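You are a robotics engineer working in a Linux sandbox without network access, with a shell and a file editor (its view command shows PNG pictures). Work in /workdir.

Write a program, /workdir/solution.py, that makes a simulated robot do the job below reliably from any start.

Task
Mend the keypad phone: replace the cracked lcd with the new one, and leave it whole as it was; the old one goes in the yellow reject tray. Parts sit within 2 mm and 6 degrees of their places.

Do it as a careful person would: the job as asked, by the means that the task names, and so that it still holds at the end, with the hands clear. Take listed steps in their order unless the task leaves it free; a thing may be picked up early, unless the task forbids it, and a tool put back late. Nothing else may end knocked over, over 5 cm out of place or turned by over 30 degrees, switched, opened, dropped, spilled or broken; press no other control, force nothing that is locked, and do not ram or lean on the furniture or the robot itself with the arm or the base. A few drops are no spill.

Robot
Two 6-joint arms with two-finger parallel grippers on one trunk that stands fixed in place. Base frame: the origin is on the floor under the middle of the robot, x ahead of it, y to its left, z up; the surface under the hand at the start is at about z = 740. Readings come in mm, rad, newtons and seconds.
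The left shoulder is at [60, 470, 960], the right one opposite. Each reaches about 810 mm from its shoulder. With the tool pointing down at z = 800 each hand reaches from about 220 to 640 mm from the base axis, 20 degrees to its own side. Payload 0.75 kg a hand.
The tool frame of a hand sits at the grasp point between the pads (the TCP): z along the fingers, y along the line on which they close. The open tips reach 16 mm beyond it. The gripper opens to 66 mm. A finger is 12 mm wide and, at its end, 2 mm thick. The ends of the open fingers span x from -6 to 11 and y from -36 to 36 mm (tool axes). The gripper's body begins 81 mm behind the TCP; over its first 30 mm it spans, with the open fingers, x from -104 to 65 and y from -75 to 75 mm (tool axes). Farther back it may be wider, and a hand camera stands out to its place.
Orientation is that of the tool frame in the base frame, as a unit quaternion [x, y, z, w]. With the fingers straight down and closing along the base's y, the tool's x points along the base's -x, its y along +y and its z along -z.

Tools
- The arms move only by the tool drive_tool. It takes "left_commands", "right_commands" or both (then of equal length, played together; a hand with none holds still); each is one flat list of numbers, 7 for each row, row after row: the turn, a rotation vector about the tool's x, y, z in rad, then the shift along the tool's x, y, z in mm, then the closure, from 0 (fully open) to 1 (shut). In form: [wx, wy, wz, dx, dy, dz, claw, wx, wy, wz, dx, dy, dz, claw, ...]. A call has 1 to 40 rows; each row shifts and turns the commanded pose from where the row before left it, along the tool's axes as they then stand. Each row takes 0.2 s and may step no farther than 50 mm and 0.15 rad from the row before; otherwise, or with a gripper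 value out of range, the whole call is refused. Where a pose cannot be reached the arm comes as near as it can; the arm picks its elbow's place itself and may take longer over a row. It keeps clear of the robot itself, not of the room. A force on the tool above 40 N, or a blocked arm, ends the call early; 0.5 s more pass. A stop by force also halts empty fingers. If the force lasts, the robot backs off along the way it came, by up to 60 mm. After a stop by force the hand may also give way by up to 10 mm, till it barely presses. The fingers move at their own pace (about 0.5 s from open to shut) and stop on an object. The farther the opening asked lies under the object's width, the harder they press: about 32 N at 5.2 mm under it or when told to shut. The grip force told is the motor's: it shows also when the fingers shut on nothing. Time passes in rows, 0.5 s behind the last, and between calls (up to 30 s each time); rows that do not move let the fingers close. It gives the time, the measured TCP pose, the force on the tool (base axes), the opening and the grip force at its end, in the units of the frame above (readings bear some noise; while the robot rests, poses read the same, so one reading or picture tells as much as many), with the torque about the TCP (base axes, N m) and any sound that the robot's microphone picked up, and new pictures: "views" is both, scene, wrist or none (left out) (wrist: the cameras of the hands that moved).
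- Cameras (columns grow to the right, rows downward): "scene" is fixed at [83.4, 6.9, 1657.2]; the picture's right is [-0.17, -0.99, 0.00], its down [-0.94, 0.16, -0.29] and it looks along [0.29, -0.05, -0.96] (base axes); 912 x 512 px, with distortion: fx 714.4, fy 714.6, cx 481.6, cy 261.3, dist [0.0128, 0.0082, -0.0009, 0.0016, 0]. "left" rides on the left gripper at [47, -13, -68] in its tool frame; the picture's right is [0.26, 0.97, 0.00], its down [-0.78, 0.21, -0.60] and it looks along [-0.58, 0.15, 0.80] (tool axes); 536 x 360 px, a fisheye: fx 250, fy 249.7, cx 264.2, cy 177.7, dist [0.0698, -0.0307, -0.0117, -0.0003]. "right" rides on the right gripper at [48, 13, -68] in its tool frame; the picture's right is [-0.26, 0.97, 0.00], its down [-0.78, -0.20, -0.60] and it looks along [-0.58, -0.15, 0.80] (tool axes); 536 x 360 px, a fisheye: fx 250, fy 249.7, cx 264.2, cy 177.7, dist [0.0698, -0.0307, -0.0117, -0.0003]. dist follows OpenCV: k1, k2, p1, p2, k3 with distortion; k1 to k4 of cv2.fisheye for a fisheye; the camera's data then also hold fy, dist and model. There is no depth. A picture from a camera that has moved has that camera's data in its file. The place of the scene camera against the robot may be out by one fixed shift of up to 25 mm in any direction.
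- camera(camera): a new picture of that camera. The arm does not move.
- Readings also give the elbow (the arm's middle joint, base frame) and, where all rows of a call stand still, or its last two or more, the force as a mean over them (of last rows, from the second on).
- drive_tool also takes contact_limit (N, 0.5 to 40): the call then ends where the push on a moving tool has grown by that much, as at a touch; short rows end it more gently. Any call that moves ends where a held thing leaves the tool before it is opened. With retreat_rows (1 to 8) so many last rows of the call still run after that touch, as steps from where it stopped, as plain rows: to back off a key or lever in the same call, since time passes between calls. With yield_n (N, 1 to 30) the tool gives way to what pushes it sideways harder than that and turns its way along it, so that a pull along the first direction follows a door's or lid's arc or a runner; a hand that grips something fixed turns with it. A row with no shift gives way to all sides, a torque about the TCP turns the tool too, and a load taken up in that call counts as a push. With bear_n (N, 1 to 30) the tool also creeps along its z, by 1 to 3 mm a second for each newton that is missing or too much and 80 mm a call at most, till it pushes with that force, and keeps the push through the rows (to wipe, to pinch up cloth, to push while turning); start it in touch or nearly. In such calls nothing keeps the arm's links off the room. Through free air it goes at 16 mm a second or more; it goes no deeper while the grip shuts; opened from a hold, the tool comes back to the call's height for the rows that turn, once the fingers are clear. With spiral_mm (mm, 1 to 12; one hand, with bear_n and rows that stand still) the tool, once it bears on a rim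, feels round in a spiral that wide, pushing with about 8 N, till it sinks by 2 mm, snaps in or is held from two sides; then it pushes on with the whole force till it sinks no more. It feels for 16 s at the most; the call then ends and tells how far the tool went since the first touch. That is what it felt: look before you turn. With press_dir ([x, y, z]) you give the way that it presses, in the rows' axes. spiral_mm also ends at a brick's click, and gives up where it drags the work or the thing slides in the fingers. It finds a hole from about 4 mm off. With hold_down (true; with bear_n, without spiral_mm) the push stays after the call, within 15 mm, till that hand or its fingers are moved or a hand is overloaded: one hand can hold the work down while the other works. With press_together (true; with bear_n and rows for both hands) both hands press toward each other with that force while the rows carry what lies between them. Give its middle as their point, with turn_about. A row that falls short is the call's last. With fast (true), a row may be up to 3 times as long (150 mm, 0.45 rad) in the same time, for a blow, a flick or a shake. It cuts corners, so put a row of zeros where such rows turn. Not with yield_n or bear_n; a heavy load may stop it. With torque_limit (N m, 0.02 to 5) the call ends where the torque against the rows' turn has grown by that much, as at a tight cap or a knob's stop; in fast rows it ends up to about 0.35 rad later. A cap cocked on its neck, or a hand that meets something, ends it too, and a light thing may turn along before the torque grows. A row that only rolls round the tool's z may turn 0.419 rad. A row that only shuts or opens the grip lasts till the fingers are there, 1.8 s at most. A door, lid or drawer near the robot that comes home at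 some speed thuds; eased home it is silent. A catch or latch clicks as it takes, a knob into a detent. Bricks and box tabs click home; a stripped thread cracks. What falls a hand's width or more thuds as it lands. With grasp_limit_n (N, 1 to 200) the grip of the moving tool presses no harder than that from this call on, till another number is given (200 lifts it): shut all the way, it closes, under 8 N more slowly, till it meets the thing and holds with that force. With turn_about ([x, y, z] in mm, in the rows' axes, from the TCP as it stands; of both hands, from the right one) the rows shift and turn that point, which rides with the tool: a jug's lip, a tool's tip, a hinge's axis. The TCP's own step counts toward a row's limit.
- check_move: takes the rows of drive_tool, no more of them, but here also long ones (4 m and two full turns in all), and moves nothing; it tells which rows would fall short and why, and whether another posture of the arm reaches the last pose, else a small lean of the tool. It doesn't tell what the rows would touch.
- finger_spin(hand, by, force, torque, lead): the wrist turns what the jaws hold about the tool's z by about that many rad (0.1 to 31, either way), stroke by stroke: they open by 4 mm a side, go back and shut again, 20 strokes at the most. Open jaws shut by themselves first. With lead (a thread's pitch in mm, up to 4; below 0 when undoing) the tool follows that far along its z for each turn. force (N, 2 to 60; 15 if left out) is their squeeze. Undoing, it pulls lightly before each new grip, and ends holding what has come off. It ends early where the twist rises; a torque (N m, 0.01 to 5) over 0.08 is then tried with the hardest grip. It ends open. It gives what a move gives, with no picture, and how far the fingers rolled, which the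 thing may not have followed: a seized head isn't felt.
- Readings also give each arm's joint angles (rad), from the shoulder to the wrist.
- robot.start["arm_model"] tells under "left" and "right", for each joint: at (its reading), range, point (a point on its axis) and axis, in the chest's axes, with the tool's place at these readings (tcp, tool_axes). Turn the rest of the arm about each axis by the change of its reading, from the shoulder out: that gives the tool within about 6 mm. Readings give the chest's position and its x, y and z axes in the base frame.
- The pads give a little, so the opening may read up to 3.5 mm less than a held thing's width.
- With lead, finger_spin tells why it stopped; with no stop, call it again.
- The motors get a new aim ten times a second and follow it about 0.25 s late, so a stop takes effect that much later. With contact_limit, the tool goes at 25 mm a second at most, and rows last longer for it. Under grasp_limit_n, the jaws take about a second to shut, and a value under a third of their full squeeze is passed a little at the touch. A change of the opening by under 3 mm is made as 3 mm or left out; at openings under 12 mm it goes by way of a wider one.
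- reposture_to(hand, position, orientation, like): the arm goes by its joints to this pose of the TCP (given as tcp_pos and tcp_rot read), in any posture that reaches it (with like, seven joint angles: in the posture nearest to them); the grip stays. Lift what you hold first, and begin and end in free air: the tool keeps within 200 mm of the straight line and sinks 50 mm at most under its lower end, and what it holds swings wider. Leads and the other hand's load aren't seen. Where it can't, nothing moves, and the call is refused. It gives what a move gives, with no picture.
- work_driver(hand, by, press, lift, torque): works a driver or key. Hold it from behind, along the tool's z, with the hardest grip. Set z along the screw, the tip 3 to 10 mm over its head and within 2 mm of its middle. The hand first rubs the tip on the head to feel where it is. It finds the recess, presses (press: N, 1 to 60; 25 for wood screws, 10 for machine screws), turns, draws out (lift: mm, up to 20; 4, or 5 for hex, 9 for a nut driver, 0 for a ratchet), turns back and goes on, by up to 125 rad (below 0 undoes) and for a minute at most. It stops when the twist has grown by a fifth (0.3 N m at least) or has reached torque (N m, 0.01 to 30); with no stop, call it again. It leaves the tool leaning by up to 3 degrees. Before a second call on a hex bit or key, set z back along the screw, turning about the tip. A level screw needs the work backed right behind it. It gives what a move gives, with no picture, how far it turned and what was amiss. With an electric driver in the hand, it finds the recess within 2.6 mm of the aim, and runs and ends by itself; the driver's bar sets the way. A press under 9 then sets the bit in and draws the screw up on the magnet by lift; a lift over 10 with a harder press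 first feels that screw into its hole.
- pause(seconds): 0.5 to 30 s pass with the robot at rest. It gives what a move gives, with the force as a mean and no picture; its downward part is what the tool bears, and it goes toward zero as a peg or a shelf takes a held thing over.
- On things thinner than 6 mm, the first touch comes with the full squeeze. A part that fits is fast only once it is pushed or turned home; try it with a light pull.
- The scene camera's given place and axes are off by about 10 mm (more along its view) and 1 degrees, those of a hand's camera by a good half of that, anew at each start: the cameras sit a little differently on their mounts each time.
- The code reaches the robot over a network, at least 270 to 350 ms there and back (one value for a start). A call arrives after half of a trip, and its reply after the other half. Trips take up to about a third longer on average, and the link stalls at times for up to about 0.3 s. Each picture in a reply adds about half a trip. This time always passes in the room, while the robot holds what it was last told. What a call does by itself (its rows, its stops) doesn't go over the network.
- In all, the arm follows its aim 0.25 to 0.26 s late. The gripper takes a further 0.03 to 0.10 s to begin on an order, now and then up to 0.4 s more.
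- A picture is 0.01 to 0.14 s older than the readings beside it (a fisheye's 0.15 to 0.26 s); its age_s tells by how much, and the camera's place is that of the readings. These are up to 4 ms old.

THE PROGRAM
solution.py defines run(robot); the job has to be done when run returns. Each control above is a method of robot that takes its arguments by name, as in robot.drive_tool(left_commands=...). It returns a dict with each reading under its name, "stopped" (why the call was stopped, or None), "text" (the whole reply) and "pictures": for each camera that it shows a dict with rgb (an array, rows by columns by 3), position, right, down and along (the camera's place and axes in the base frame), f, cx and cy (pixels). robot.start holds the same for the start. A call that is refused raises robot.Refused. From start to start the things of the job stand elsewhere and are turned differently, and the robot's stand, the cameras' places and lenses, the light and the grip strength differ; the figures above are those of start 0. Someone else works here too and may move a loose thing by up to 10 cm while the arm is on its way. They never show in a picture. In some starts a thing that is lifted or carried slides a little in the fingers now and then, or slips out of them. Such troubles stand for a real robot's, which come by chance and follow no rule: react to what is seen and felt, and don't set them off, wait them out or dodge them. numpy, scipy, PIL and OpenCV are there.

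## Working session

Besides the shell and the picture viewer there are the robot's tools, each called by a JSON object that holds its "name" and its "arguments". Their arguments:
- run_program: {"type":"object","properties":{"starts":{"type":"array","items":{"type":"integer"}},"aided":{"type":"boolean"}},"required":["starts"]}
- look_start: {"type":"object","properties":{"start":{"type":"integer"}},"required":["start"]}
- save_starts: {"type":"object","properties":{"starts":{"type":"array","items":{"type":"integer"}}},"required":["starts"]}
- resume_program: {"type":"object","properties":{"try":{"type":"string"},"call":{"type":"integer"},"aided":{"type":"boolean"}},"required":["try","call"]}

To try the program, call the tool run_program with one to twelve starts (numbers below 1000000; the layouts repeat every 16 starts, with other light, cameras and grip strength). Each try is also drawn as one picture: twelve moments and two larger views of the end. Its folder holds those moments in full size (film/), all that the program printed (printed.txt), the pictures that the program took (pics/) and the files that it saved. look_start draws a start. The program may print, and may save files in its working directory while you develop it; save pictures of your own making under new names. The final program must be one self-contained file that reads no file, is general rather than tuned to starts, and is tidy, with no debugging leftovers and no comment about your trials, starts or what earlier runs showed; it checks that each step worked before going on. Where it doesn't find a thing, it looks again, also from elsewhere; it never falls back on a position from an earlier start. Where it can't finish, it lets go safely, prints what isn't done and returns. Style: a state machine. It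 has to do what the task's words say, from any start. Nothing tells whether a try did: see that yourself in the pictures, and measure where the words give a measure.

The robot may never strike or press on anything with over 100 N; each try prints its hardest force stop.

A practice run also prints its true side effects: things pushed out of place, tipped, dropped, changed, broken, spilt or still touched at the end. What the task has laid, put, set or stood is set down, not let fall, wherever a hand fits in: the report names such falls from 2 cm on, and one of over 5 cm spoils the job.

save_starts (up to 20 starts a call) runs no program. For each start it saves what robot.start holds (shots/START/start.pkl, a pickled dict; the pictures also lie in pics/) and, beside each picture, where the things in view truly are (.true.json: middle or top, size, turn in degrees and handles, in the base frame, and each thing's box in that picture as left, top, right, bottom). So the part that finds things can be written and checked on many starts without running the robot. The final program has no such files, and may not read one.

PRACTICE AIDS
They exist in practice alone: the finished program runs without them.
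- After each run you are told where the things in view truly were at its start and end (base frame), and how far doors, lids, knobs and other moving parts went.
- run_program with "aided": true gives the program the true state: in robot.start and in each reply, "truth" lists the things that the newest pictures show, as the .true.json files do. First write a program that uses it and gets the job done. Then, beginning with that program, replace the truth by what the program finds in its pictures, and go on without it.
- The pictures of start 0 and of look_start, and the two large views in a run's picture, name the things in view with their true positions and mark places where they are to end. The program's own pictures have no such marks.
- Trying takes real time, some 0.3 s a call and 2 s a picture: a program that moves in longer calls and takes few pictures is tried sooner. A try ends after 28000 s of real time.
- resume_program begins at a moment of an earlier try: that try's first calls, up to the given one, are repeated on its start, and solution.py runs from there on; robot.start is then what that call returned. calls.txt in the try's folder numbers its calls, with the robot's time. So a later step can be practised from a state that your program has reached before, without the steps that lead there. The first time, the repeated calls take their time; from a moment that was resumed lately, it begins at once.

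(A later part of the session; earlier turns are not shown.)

View /workdir/pics/ov0.png

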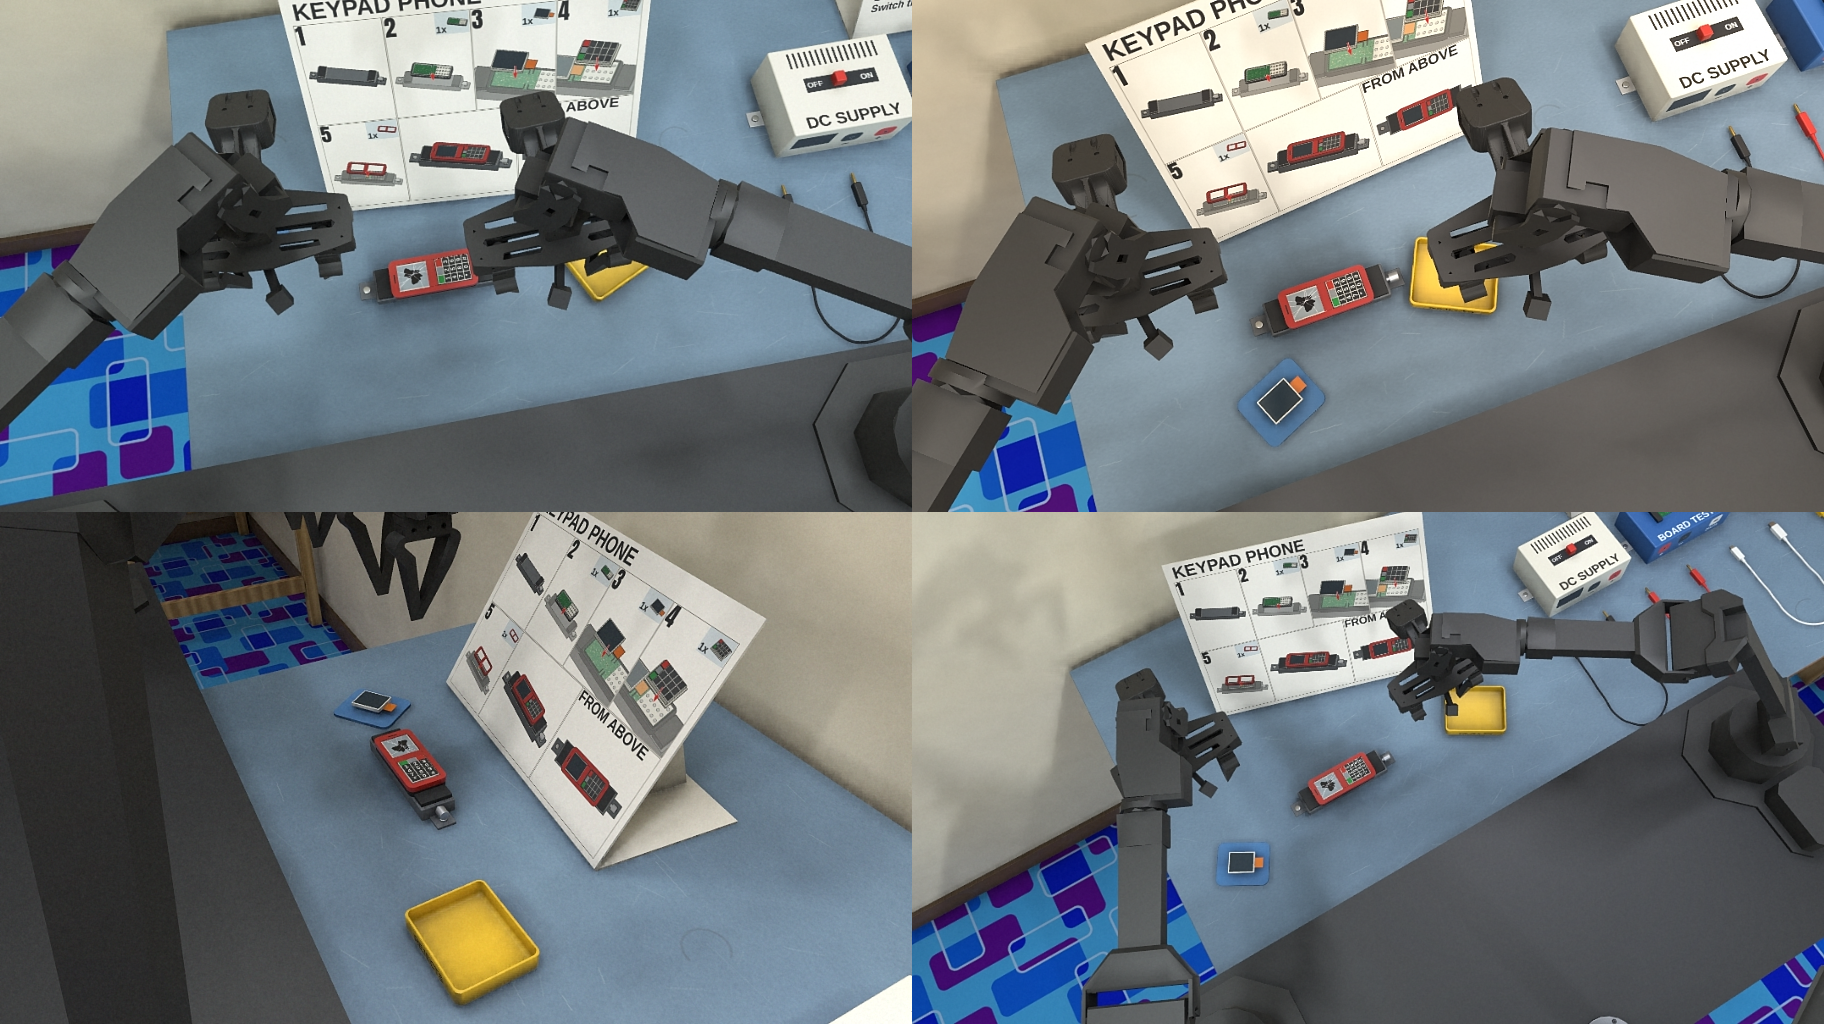

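View /workdir/pics/ov1.png

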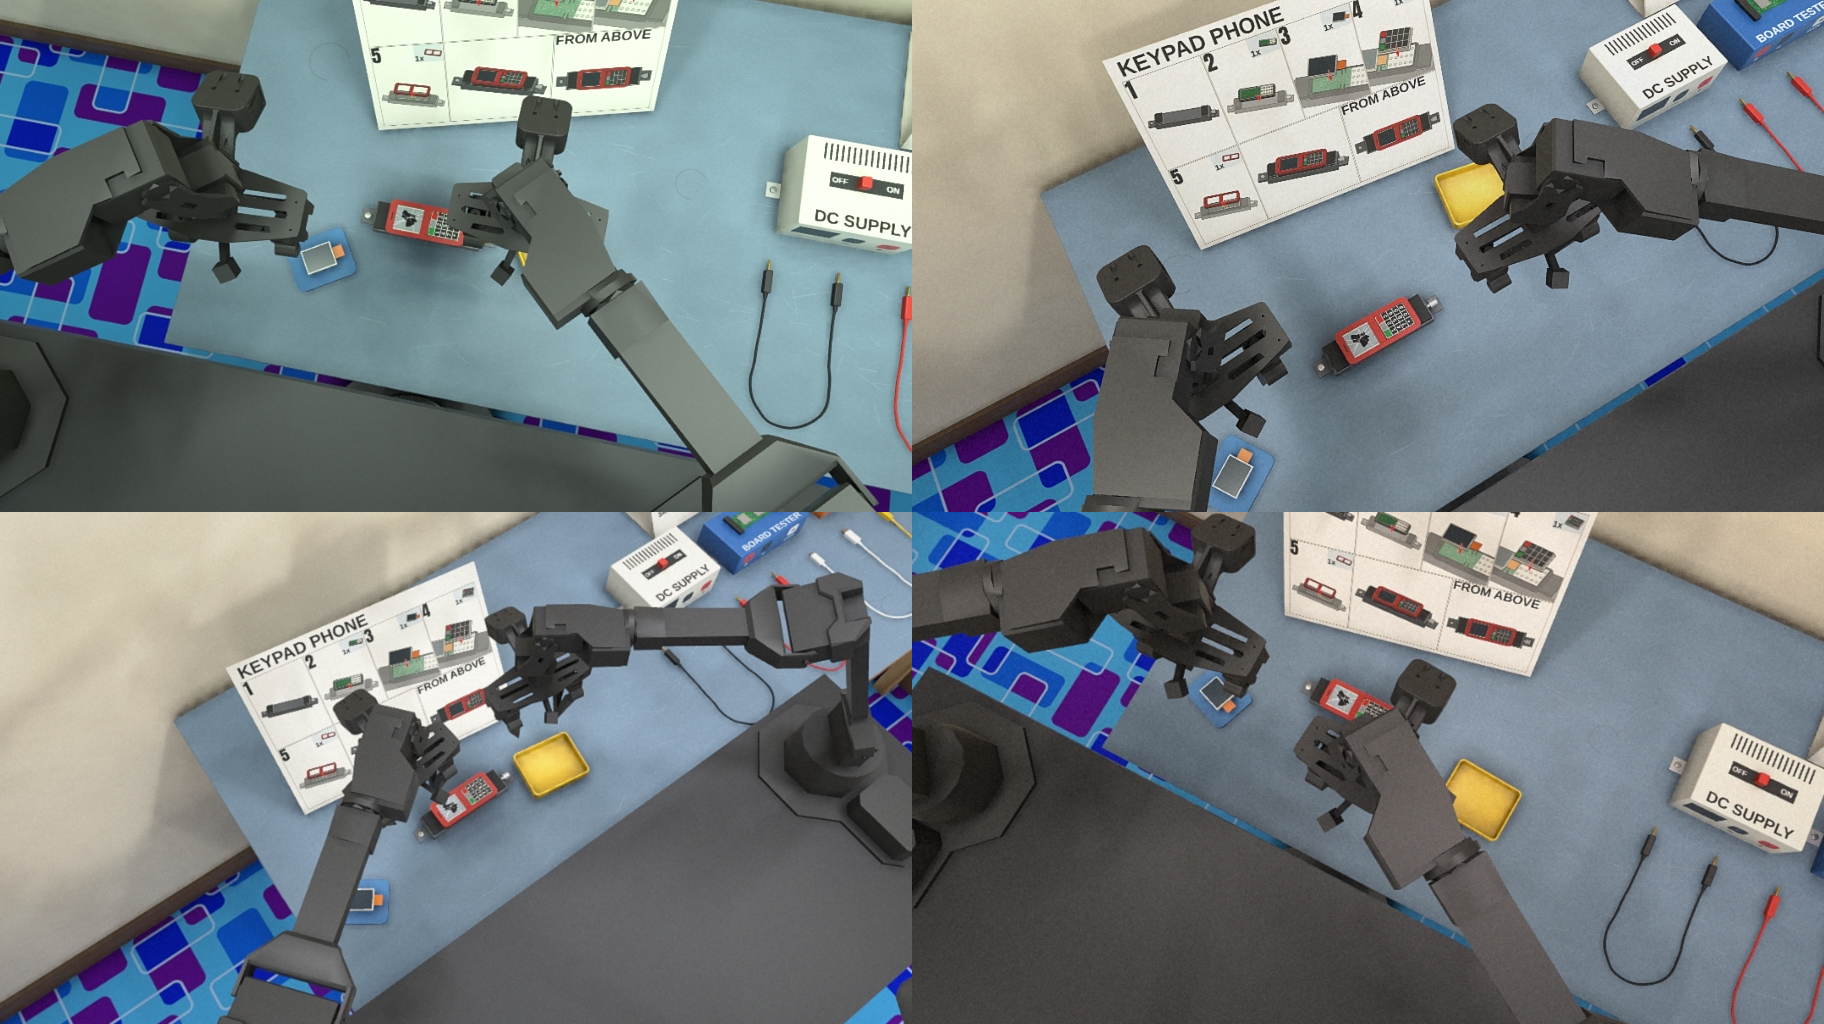

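View /workdir/pics/ov2.png

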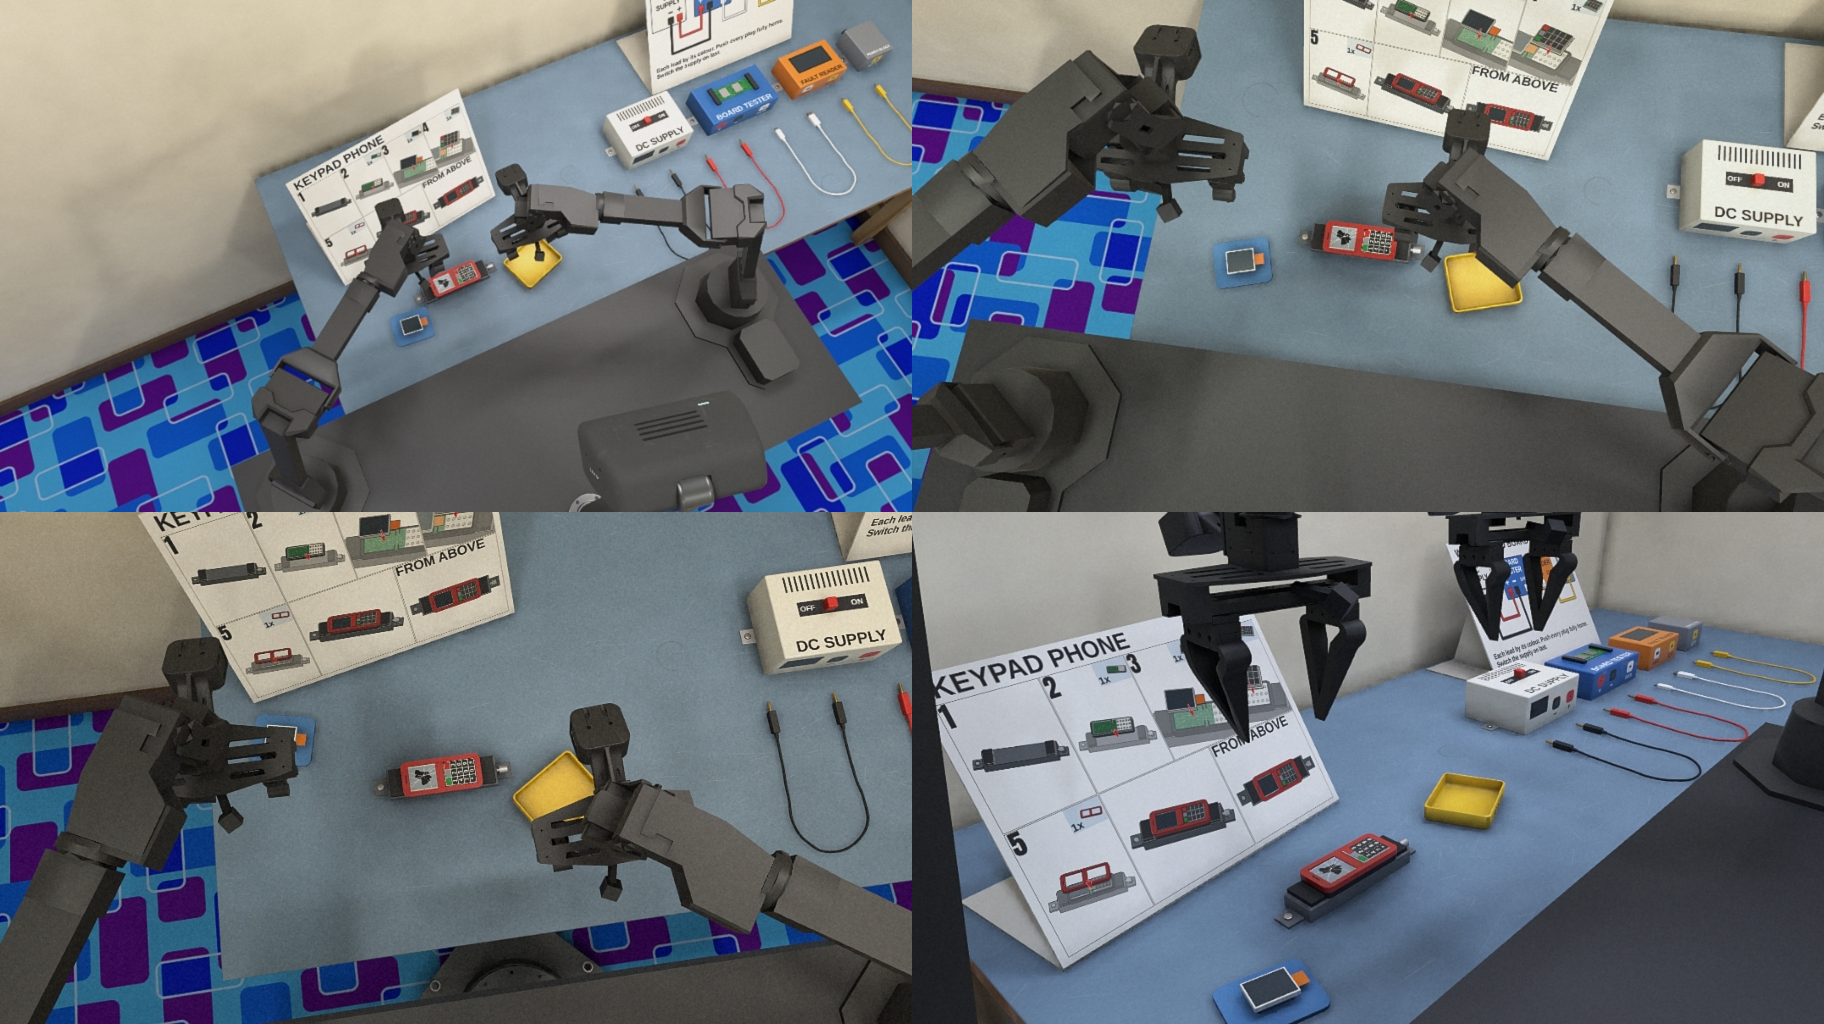

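View /workdir/pics/ov3.png

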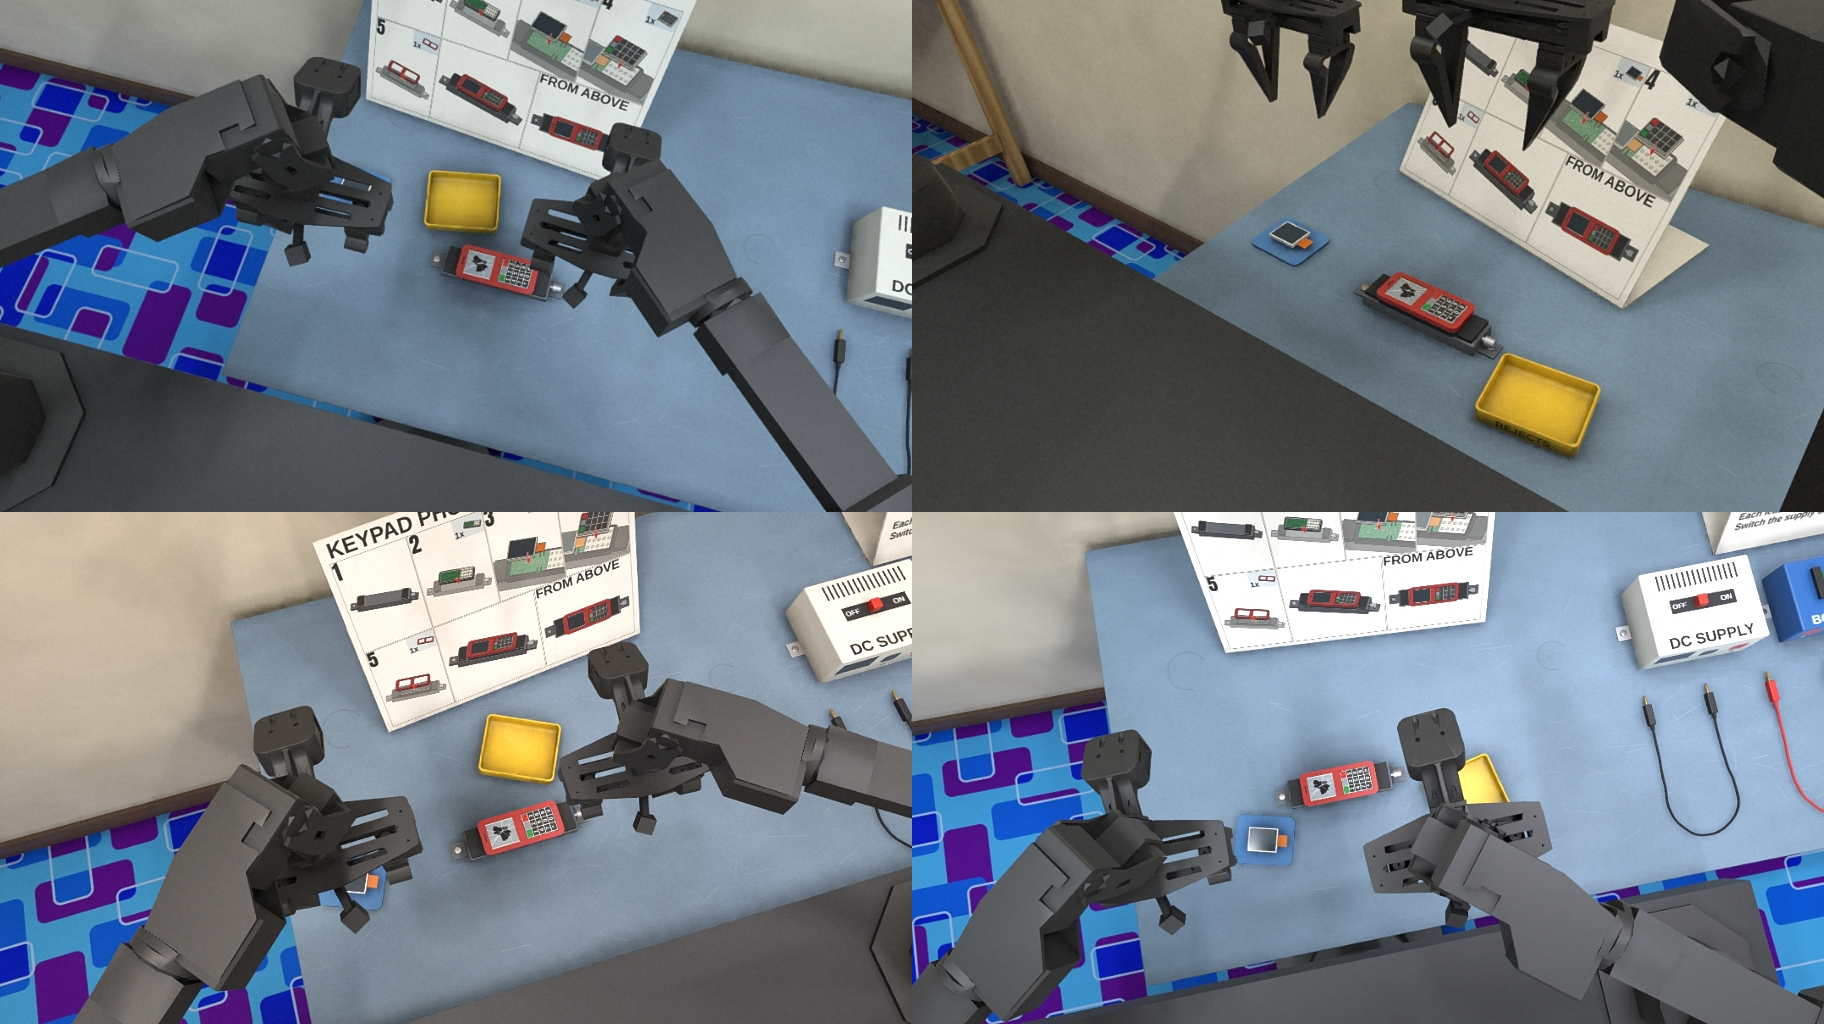

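```bash
cd /workdir; mkdir -p dev; cat > dev/base0.py <<'E'
import numpy as np, pickle, json
from scipy.spatial.transform import Rotation as Rot
np.set_printoptions(precision=2, suppress=True, linewidth=200)
def Rq(q): return Rot.from_quat(q).as_matrix()
def down(yaw_deg, tilt_deg=0.0):
    R0=np.diag([-1.,1.,-1.])
    return Rot.from_euler('z',yaw_deg,degrees=True).as_matrix()@R0@Rot.from_euler('y',tilt_deg,degrees=True).as_matrix()
class A:
    def __init__(s,robot,side):
        s.r=robot; s.side=side; s.last=robot.start
        s.p=np.array(robot.start[side+'_tcp_pos'],float); s.R=Rq(robot.start[side+'_tcp_rot']); s.claw=0.
    def rows(s,p,R,step=40.,n=None,claw=None):
        if claw is not None: s.claw=claw
        p=np.array(p,float)
        w=Rot.from_matrix(s.R.T@R).as_rotvec(); d=p-s.p
        if n is None: n=int(max(1,np.ceil(np.linalg.norm(d)/step),np.ceil(np.linalg.norm(w)/0.14)))
        out=[]; Rc=s.R
        for i in range(n):
            out+=list(w/n)+list(Rc.T@d/n)+[s.claw]
            Rc=Rc@Rot.from_rotvec(w/n).as_matrix()
        s.p=p; s.R=R
        return [float(x) for x in out]
    def go(s,p,R=None,step=40.,n=None,claw=None,still=0,**k):
        if R is None: R=s.R
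        rows=s.rows(p,R,step,n,claw)+[0,0,0,0,0,0,s.claw]*still
        s.last=s.r.drive_tool(**{s.side+'_commands':rows},**k)
        s.rep()
        return s.last
    def rep(s):
        o=s.last; pm=np.array(o[s.side+'_tcp_pos']); Rm=Rq(o[s.side+'_tcp_rot'])
        print(f"t={o['time']} cmd",s.p,'err',pm-s.p,'rot',np.degrees(Rot.from_matrix(Rm@s.R.T).as_rotvec()),'F',o[s.side+'_contact_force'],'op',o[s.side+'_opening'],o[s.side+'_finger_force'],o['stopped'])
def truth(o,name):
    for t in o['truth']['things'] if isinstance(o['truth'],dict) else o['truth']:
        if t['name']==name: return t
E
cat > dev/e1.py <<'E'
def run(robot):
    print(type(robot.start['truth']), str(robot.start['truth'])[:600])
    L=A(robot,'left'); Rr=A(robot,'right')
    Rr.go([300,-250,1040])
    o=L.go([376,107,900],down(-90),views='both')
    print(o['text']); print(o.keys()); print(o['truth'])
    for i in range(3): L.go(L.p)
    L.go([376,107,840],views='wrist')
    L.go([376,107,810],views='both')
    L.go([376,60,810],views='wrist')
    L.go([376,60,810],claw=0.25,still=3,views='wrist')
    L.go([376,60,810],claw=0.5,still=3,views='wrist')
    L.go([376,60,810],claw=1,still=3,views='wrist')
    L.go([376,100,810],down(-90,25),claw=0,views='both')
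    L.go([376,100,810],down(-90,-25),claw=0,views='both')
    L.go([376,80,810],down(0,-25),claw=0,views='both')
    L.go([376,80,800],down(0,0),claw=0,views='both')
    L.go([278,168,800],down(-66,0),claw=0,views='both')
    L.go([278,168,790],down(-66,-25),claw=0,views='both')
    L.go([278,168,790],down(24,-25),claw=0,views='both')
    L.go([420,100,900],down(0,40),claw=0,views='both')
    L.go([420,100,1000],down(0,0),claw=0,views='both')
E
cat dev/base0.py dev/e1.py > solution.py; python3 -c "
exec(open('dev/base0.py').read())
print(down(-90),down(-90,25),down(0,25))"
```

```text
[[-0.  1.  0.]
 [ 1.  0.  0.]
 [ 0.  0. -1.]] [[-0.    1.   -0.  ]
 [ 0.91  0.    0.42]
 [ 0.42  0.   -0.91]] [[-0.91  0.   -0.42]
 [ 0.    1.    0.  ]
 [ 0.42  0.   -0.91]]
```

{"name": "run_program", "arguments": {"starts": [1], "aided": true}}

```text
start 1: the program ran to its end; ended at 43 s after 20 calls; force stops 0; side effects: none; picture: runs/003_start1/film.png
truly, at the start (base frame, mm): key mat middle [376.0, 53.0, 772.0], turned -90.0 degrees; keypad phone body middle [376.0, 80.0, 764.0], turned -90.0 degrees; new lcd middle [278.0, 168.0, 754.0], turned -66.0 degrees; fascia middle [376.0, 80.0, 770.0], turned -90.0 degrees; cracked lcd middle [376.0, 100.0, 770.0], turned -90.0 degrees; yellow reject tray top [351.0, -85.0, 744.0], turned -116.0 degrees; spares board middle [275.0, 174.0, 746.0], turned -66.0 degrees; reject tray middle [351.0, -85.0, 751.0], turned -116.0 degrees; keypad leaflet middle [614.0, 11.0, 873.0], turned -84.0 degrees
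truly, at the end (base frame, mm): key mat middle [376.0, 54.0, 772.0], turned -90.0 degrees; keypad phone body middle [376.0, 80.0, 764.0], turned -90.0 degrees; new lcd middle [278.0, 168.0, 754.0], turned -66.0 degrees; fascia middle [376.0, 80.0, 770.0], turned -90.0 degrees; cracked lcd middle [376.0, 100.0, 770.0], turned -90.0 degrees; yellow reject tray top [351.0, -85.0, 744.0], turned -116.0 degrees; keypad leaflet middle [614.0, 11.0, 873.0], turned -84.0 degrees; spares board middle [275.0, 174.0, 746.0], turned -66.0 degrees; reject tray middle [351.0, -85.0, 751.0], turned -116.0 degrees; black test plug middle [395.0, -420.0, 745.0], turned -90.0 degrees; black test lead middle [268.0, -470.0, 742.0]; black test plug middle [395.0, -520.0, 745.0], turned -90.0 degrees; supply switch middle [536.0, -503.0, 817.0], slid to 0.0 (shut 0.0, open 14.0)
truly, parts that move: supply switch slides from 0 (shut) to 14 (open) mm: 0 at the start, 0 to 0 on the way, 0 at the end
-90.0, 'tilt': 90, 'foot_top_z': [740.0, 751.0]}, {'name': 'black test lead', 'centre': [268.0, -470.0, 742.0], 'corners': [[368.0, -520.0, 745.0], [368.0, -420.0, 745.0], [201.0, -437.0, 742.0], [211.0, -512.0, 742.0]], 'top_z': 745.0}, {'name': 'black test plug', 'centre': [395.0, -520.0, 745.0], 'size': [11.0, 11.0, 58.0], 'yaw': -90.0, 'tilt': 90, 'foot_top_z': [740.0, 751.0]}, {'name': 'supply switch', 'centre': [536.0, -503.0, 817.0], 'handles': [[536.0, -503.0, 819.0]], 'moves': 'slides', 'axis': [0.0, -1.0, 0.0], 'now': 0.0, 'shut_open': [0.0, 14.0]}]
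t=6.3 cmd [376. 107. 900.] err [-0.8  1.3 -0.1] rot [0.32 0.16 0.4 ] F [-4.8, 6.4, -0.1] op 66.0 0.0 None
t=7.4 cmd [376. 107. 900.] err [-0.7  1.1  0. ] rot [0.32 0.16 0.4 ] F [-5.2, 5.8, -0.9] op 66.0 0.1 None
t=8.4 cmd [376. 107. 900.] err [-0.5  0.9  0.1] rot [0.24 0.08 0.4 ] F [-4.1, 4.6, -0.3] op 66.0 0.0 None
t=9.7 cmd [376. 107. 840.] err [ 2.  -3.   3.9] rot [-0.32 -0.32  0.32] F [2.1, -0.4, 1.7] op 66.0 0.1 None
t=10.9 cmd [376. 107. 810.] err [ 1.  -2.   5.3] rot [-0.32 -0.16  0.32] F [1.5, -2.1, 1.4] op 66.0 0.1 None
t=12.5 cmd [376.  60. 810.] err [-1.3  2.   0. ] rot [ 0.08  0.08 -0.  ] F [-5.0, 7.4, 0.3] op 66.0 0.0 None
t=14.5 cmd [376.  60. 810.] err [-0.5  0.9  0.5] rot [ 0.  0. -0.] F [-5.4, 6.4, 1.6] op 50.0 0.0 None
t=16.4 cmd [376.  60. 810.] err [-0.4  0.8  0.5] rot [ 0.  0. -0.] F [-2.5, 3.4, 1.0] op 32.8 0.0 None
t=18.4 cmd [376.  60. 810.] err [-0.3  0.7  0.5] rot [ 0.   -0.16 -0.08] F [-3.3, 4.1, 1.0] op 0.0 25.6 None
t=20.2 cmd [376. 100. 810.] err [0.8 0.9 0.4] rot [-0.09  0.06  0.1 ] F [-6.2, 8.6, 1.5] op 66.0 0.0 None
t=22.8 cmd [376. 100. 810.] err [-0.9  1.  -8.4] rot [ 1.08  0.69 -0.24] F [6.3, -4.8, -4.6] op 66.0 0.2 None
t=26.4 cmd [376.  80. 810.] err [1.3 3.4 0.5] rot [ 0.14 -0.29 -0.09] F [-3.4, 6.3, 1.9] op 66.0 0.1 None
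t=28.4 cmd [376.  80. 800.] err [0.5 2.5 1.1] rot [ 0.34 -0.46 -0.11] F [-5.7, 6.3, 0.9] op 66.0 0.1 None
t=31.4 cmd [278. 168. 800.] err [ 2.6  1.1 -5.3] rot [0.76 0.33 0.65] F [4.0, -5.2, -3.8] op 66.0 0.0 None
t=33.6 cmd [278. 168. 790.] err [ 0.2 -1.4 -3. ] rot [ 0.36  0.48 -0.34] F [3.7, -5.1, -3.0] op 66.0 0.2 None
t=37.3 cmd [278. 168. 790.] err [2.6 2.7 2. ] rot [ 0.32 -0.33 -0.05] F [-1.3, 5.7, 1.8] op 66.0 0.0 None
t=40.4 cmd [420. 100. 900.] err [-7.1  3.1 -7. ] rot [ 1.19 -3.53  1.27] F [-6.2, 3.7, 0.8] op 66.0 0.0 None
t=42.6 cmd [ 420.  100. 1000.] err [-14.4   1.2 -15.6] rot [ 1.37 -2.63  0.92] F [8.5, -8.4, 1.8] op 66.0 0.0 None
```

```bash
cd /workdir; ls runs/003_start1 runs/003_start1/pics | head -80; cut -c1-700 runs/003_start1/printed.txt | head -32; cat runs/003_start1/calls.txt | cut -c1-200 | head -8
```

```text
runs/003_start1:
calls.txt
film
film.png
pics
printed.txt
solution.py

runs/003_start1/pics:
000_left.json
000_left.png
000_right.json
000_right.png
000_scene.json
000_scene.png
002_left.json
002_left.png
002_scene.json
002_scene.png
006_left.json
006_left.png
007_left.json
007_left.png
007_scene.json
007_scene.png
008_left.json
008_left.png
009_left.json
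009_left.png
010_left.json
010_left.png
012_left.json
012_left.png
013_left.json
013_left.png
013_scene.json
013_scene.png
014_left.json
014_left.png
014_scene.json
014_scene.png
015_left.json
015_left.png
015_scene.json
015_scene.png
016_left.json
016_left.png
016_scene.json
016_scene.png
017_left.json
017_left.png
017_scene.json
017_scene.png
018_left.json
018_left.png
018_scene.json
018_scene.png
019_left.json
019_left.png
019_scene.json
019_scene.png
020_left.json
020_left.png
020_scene.json
020_scene.png
021_left.json
021_left.png
021_scene.json
021_scene.png
<class 'list'> [{'name': 'key mat', 'centre': [376.0, 53.0, 772.0], 'size': [48.0, 39.0, 7.0], 'yaw': -90.0, 'tilt': 0, 'foot_top_z': [768.0, 775.0]}, {'name': 'keypad phone body', 'centre': [376.0, 80.0, 764.0], 'size': [112.0, 48.0, 11.0], 'yaw': -90.0, 'tilt': 0, 'foot_top_z': [758.0, 769.0]}, {'name': 'new lcd', 'centre': [278.0, 168.0, 754.0], 'size': [58.0, 36.0, 5.0], 'yaw': -66.0, 'tilt': 0, 'foot_top_z': [752.0, 757.0]}, {'name': 'fascia', 'centre': [376.0, 80.0, 770.0], 'size': [114.0, 50.0, 7.0], 'yaw': -90.0, 'tilt': 0, 'foot_top_z': [767.0, 774.0]}, {'name': 'cracked lcd', 'centre': [376.0, 100.
t=1.8 cmd [ 300. -250. 1040.] err [ 0.   1.4 -1.2] rot [-0.    0.46 -0.12] F [4.6, 3.7, 1.9] op 66.0 0.0 None
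t=5.0 cmd [376. 107. 900.] err [-0.6  2.6  0.3] rot [0.49 0.16 0.65] F [-5.1, 5.4, 0.6] op 66.0 0.0 None
time: 5.0
left_tcp_pos: [375.4, 109.6, 900.3]
left_tcp_rot: [0.703, 0.711, 0.002, -0.004]
left_contact_force: [-5.1, 5.4, 0.6]
left_ft_torque: [0.08, 0.19, 0.04]
left_opening: 66.0
left_finger_force: 0.0
left_joint angles: [0.855, 0.499, 0.0, 1.395, -0.007, 1.257, -0.702]
left_elbow: [189.1, 321.8, 1195.0]
right_tcp_pos: [299.5, -249.2, 1038.4]
right_tcp_rot: [-0.001, 1.0, -0.006, -0.008]
right_contact_force: [3.6, 4.8, 2.8]
right_ft_torque: [-0.11, 0.11, 0.0]
right_opening: 66.0
right_finger_force: 0.1
right_joint angles: [0.744, -0.094, 0.0, 1.752, 0.002, 1.504, 0.74]
right_elbow: [82.9, -449.1, 1263.9]
left joints allow a turn about the tool's z of: [2.269, -3.665]
chest position: [0.0, -0.0, 959.9]
chest axes: [[1.0, 0.0, 0.0], [0.0, 1.0, 0.0], [0.0, 0.0, 1.0]]
dict_keys(['stopped', 'text', 'time', 'left_tcp_pos', 'left_tcp_rot', 'left_contact_force', 'left_ft_torque', 'left_opening', 'left_finger_force', 'left_joint angles', 'left_elbow', 'right_tcp_pos', 'right_tcp_rot', 'right_contact_force', 'right_ft_torque', 'right_opening', 'right_finger_force', 'right_joint angles', 'right_elbow', "left joints allow a turn about the tool's z of", 'chest position', 'chest axes', 'truth', 'pictures'])
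[{'name': 'key mat', 'centre': [376.0, 53.0, 772.0], 'size': [48.0, 39.0, 7.0], 'yaw': -90.0, 'tilt': 0, 'foot_top_z': [768.0, 775.0]}, {'name': 'keypad phone body', 'centre': [376.0, 80.0, 764.0], 'size': [112.0, 48.0, 11.0], 'yaw': -90.0, 'tilt': 0, 'foot_top_z': [758.0, 769.0]}, {'name': 'new lcd', 'centre': [278.0, 168.0, 754.0], 'size': [58.0, 36.0, 5.0], 'yaw': -66.0, 'tilt': 0, 'foot_top_z': [752.0, 757.0]}, {'name': 'fascia', 'centre': [376.0, 80.0, 770.0], 'size': [114.0, 50.0, 7.0], 'yaw': -90.0, 'tilt': 0, 'foot_top_z': [767.0, 774.0]}, {'name': 'cracked lcd', 'centre': [376.0, 100.0, 770.0], 'size': [58.0, 36.0, 5.0], 'yaw': -90.0, 'tilt': 0, 'foot_top_z': [767.0, 772.0]}, {'name
t=6.3 cmd [376. 107. 900.] err [-0.8  1.3 -0.1] rot [0.32 0.16 0.4 ] F [-4.8, 6.4, -0.1] op 66.0 0.0 None
t=7.4 cmd [376. 107. 900.] err [-0.7  1.1  0. ] rot [0.32 0.16 0.4 ] F [-5.2, 5.8, -0.9] op 66.0 0.1 None
t=8.4 cmd [376. 107. 900.] err [-0.5  0.9  0.1] rot [0.24 0.08 0.4 ] F [-4.1, 4.6, -0.3] op 66.0 0.0 None
t=9.7 cmd [376. 107. 840.] err [ 2.  -3.   3.9] rot [-0.32 -0.32  0.32] F [2.1, -0.4, 1.7] op 66.0 0.1 None
t=10.9 cmd [376. 107. 810.] err [ 1.  -2.   5.3] rot [-0.32 -0.16  0.32] F [1.5, -2.1, 1.4] op 66.0 0.1 None
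t=12.5 cmd [376.  60. 810.] err [-1.3  2.   0. ] rot [ 0.08  0.08 -0.  ] F [-5.0, 7.4, 0.3] op 66.0 0.0 None
t=14.5 cmd [376.  60. 810.] err [-0.5  0.9  0.5] rot [ 0.  0. -0.] F [-5.4, 6.4, 1.6] op 50.0 0.0 None
1 1.8 s drive_tool
2 5.0 s drive_tool
3 6.3 s drive_tool
4 7.4 s drive_tool
5 8.4 s drive_tool
6 9.7 s drive_tool
7 10.9 s drive_tool
8 12.5 s drive_tool
```

```bash
cd /workdir; cat > dev/mont.py <<'E'
import sys,cv2,numpy as np
# usage: mont.py out cols scale files...
out,cols,sc=sys.argv[1],int(sys.argv[2]),float(sys.argv[3])
ims=[]
for f in sys.argv[4:]:
    crop=None
    if '@' in f:
        f,c=f.split('@'); crop=[int(x) for x in c.split(',')]
    im=cv2.imread(f)
    if crop: im=im[crop[1]:crop[3],crop[0]:crop[2]]
    im=cv2.resize(im,None,fx=sc,fy=sc,interpolation=cv2.INTER_CUBIC if sc>1 else cv2.INTER_AREA)
    cv2.putText(im,f.split('/')[-1][:-4],(4,14),0,0.5,(0,255,255),1)
    ims.append(im)
h=max(i.shape[0] for i in ims); w=max(i.shape[1] for i in ims)
ims=[cv2.copyMakeBorder(i,0,h-i.shape[0],0,w-i.shape[1],0) for i in ims]
while len(ims)%cols: ims.append(np.zeros_like(ims[0]))
cv2.imwrite(out,np.vstack([np.hstack(ims[i:i+cols]) for i in range(0,len(ims),cols)]))
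E
P=runs/003_start1/pics; python3 dev/mont.py pics/m.png 3 1 $P/0{02,06,07,08,09,12,13,14,15,16,17,18}_left.png
```

```text
(no output)
```

View /workdir/pics/m.png

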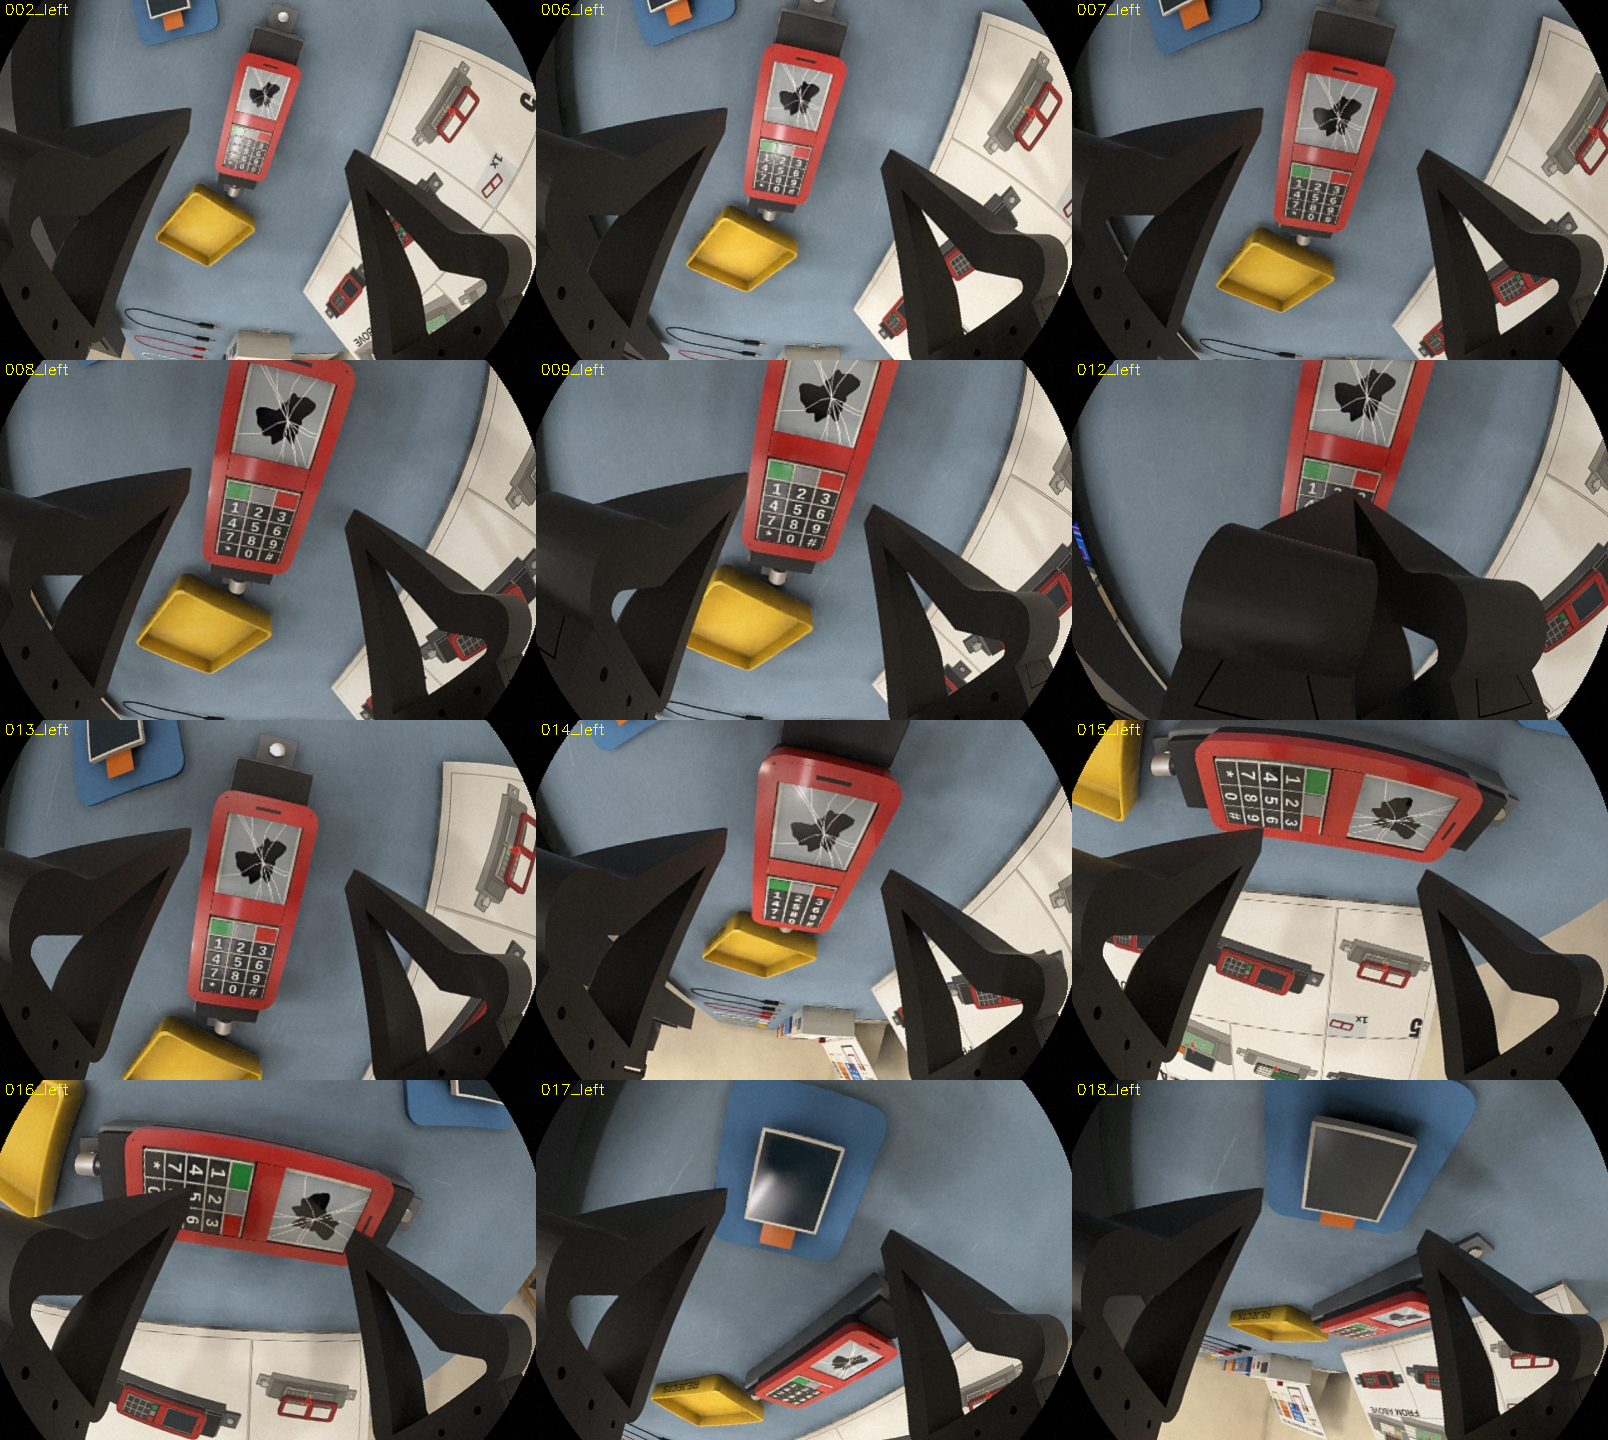

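```bash
cd /workdir; P=runs/003_start1/pics; python3 dev/mont.py pics/m.png 2 1.5 $P/0{19,20,21}_left.png $P/017_scene.png@170,0,706,360; python3 dev/mont.py pics/m2.png 2 4 shots/0/pics/000_scene.png@460,0,660,110 shots/1/pics/000_scene.png@380,0,580,110 shots/2/pics/000_scene.png@560,80,760,250 shots/11/pics/000_scene.png@350,290,550,420
```

```text
(no output)
```

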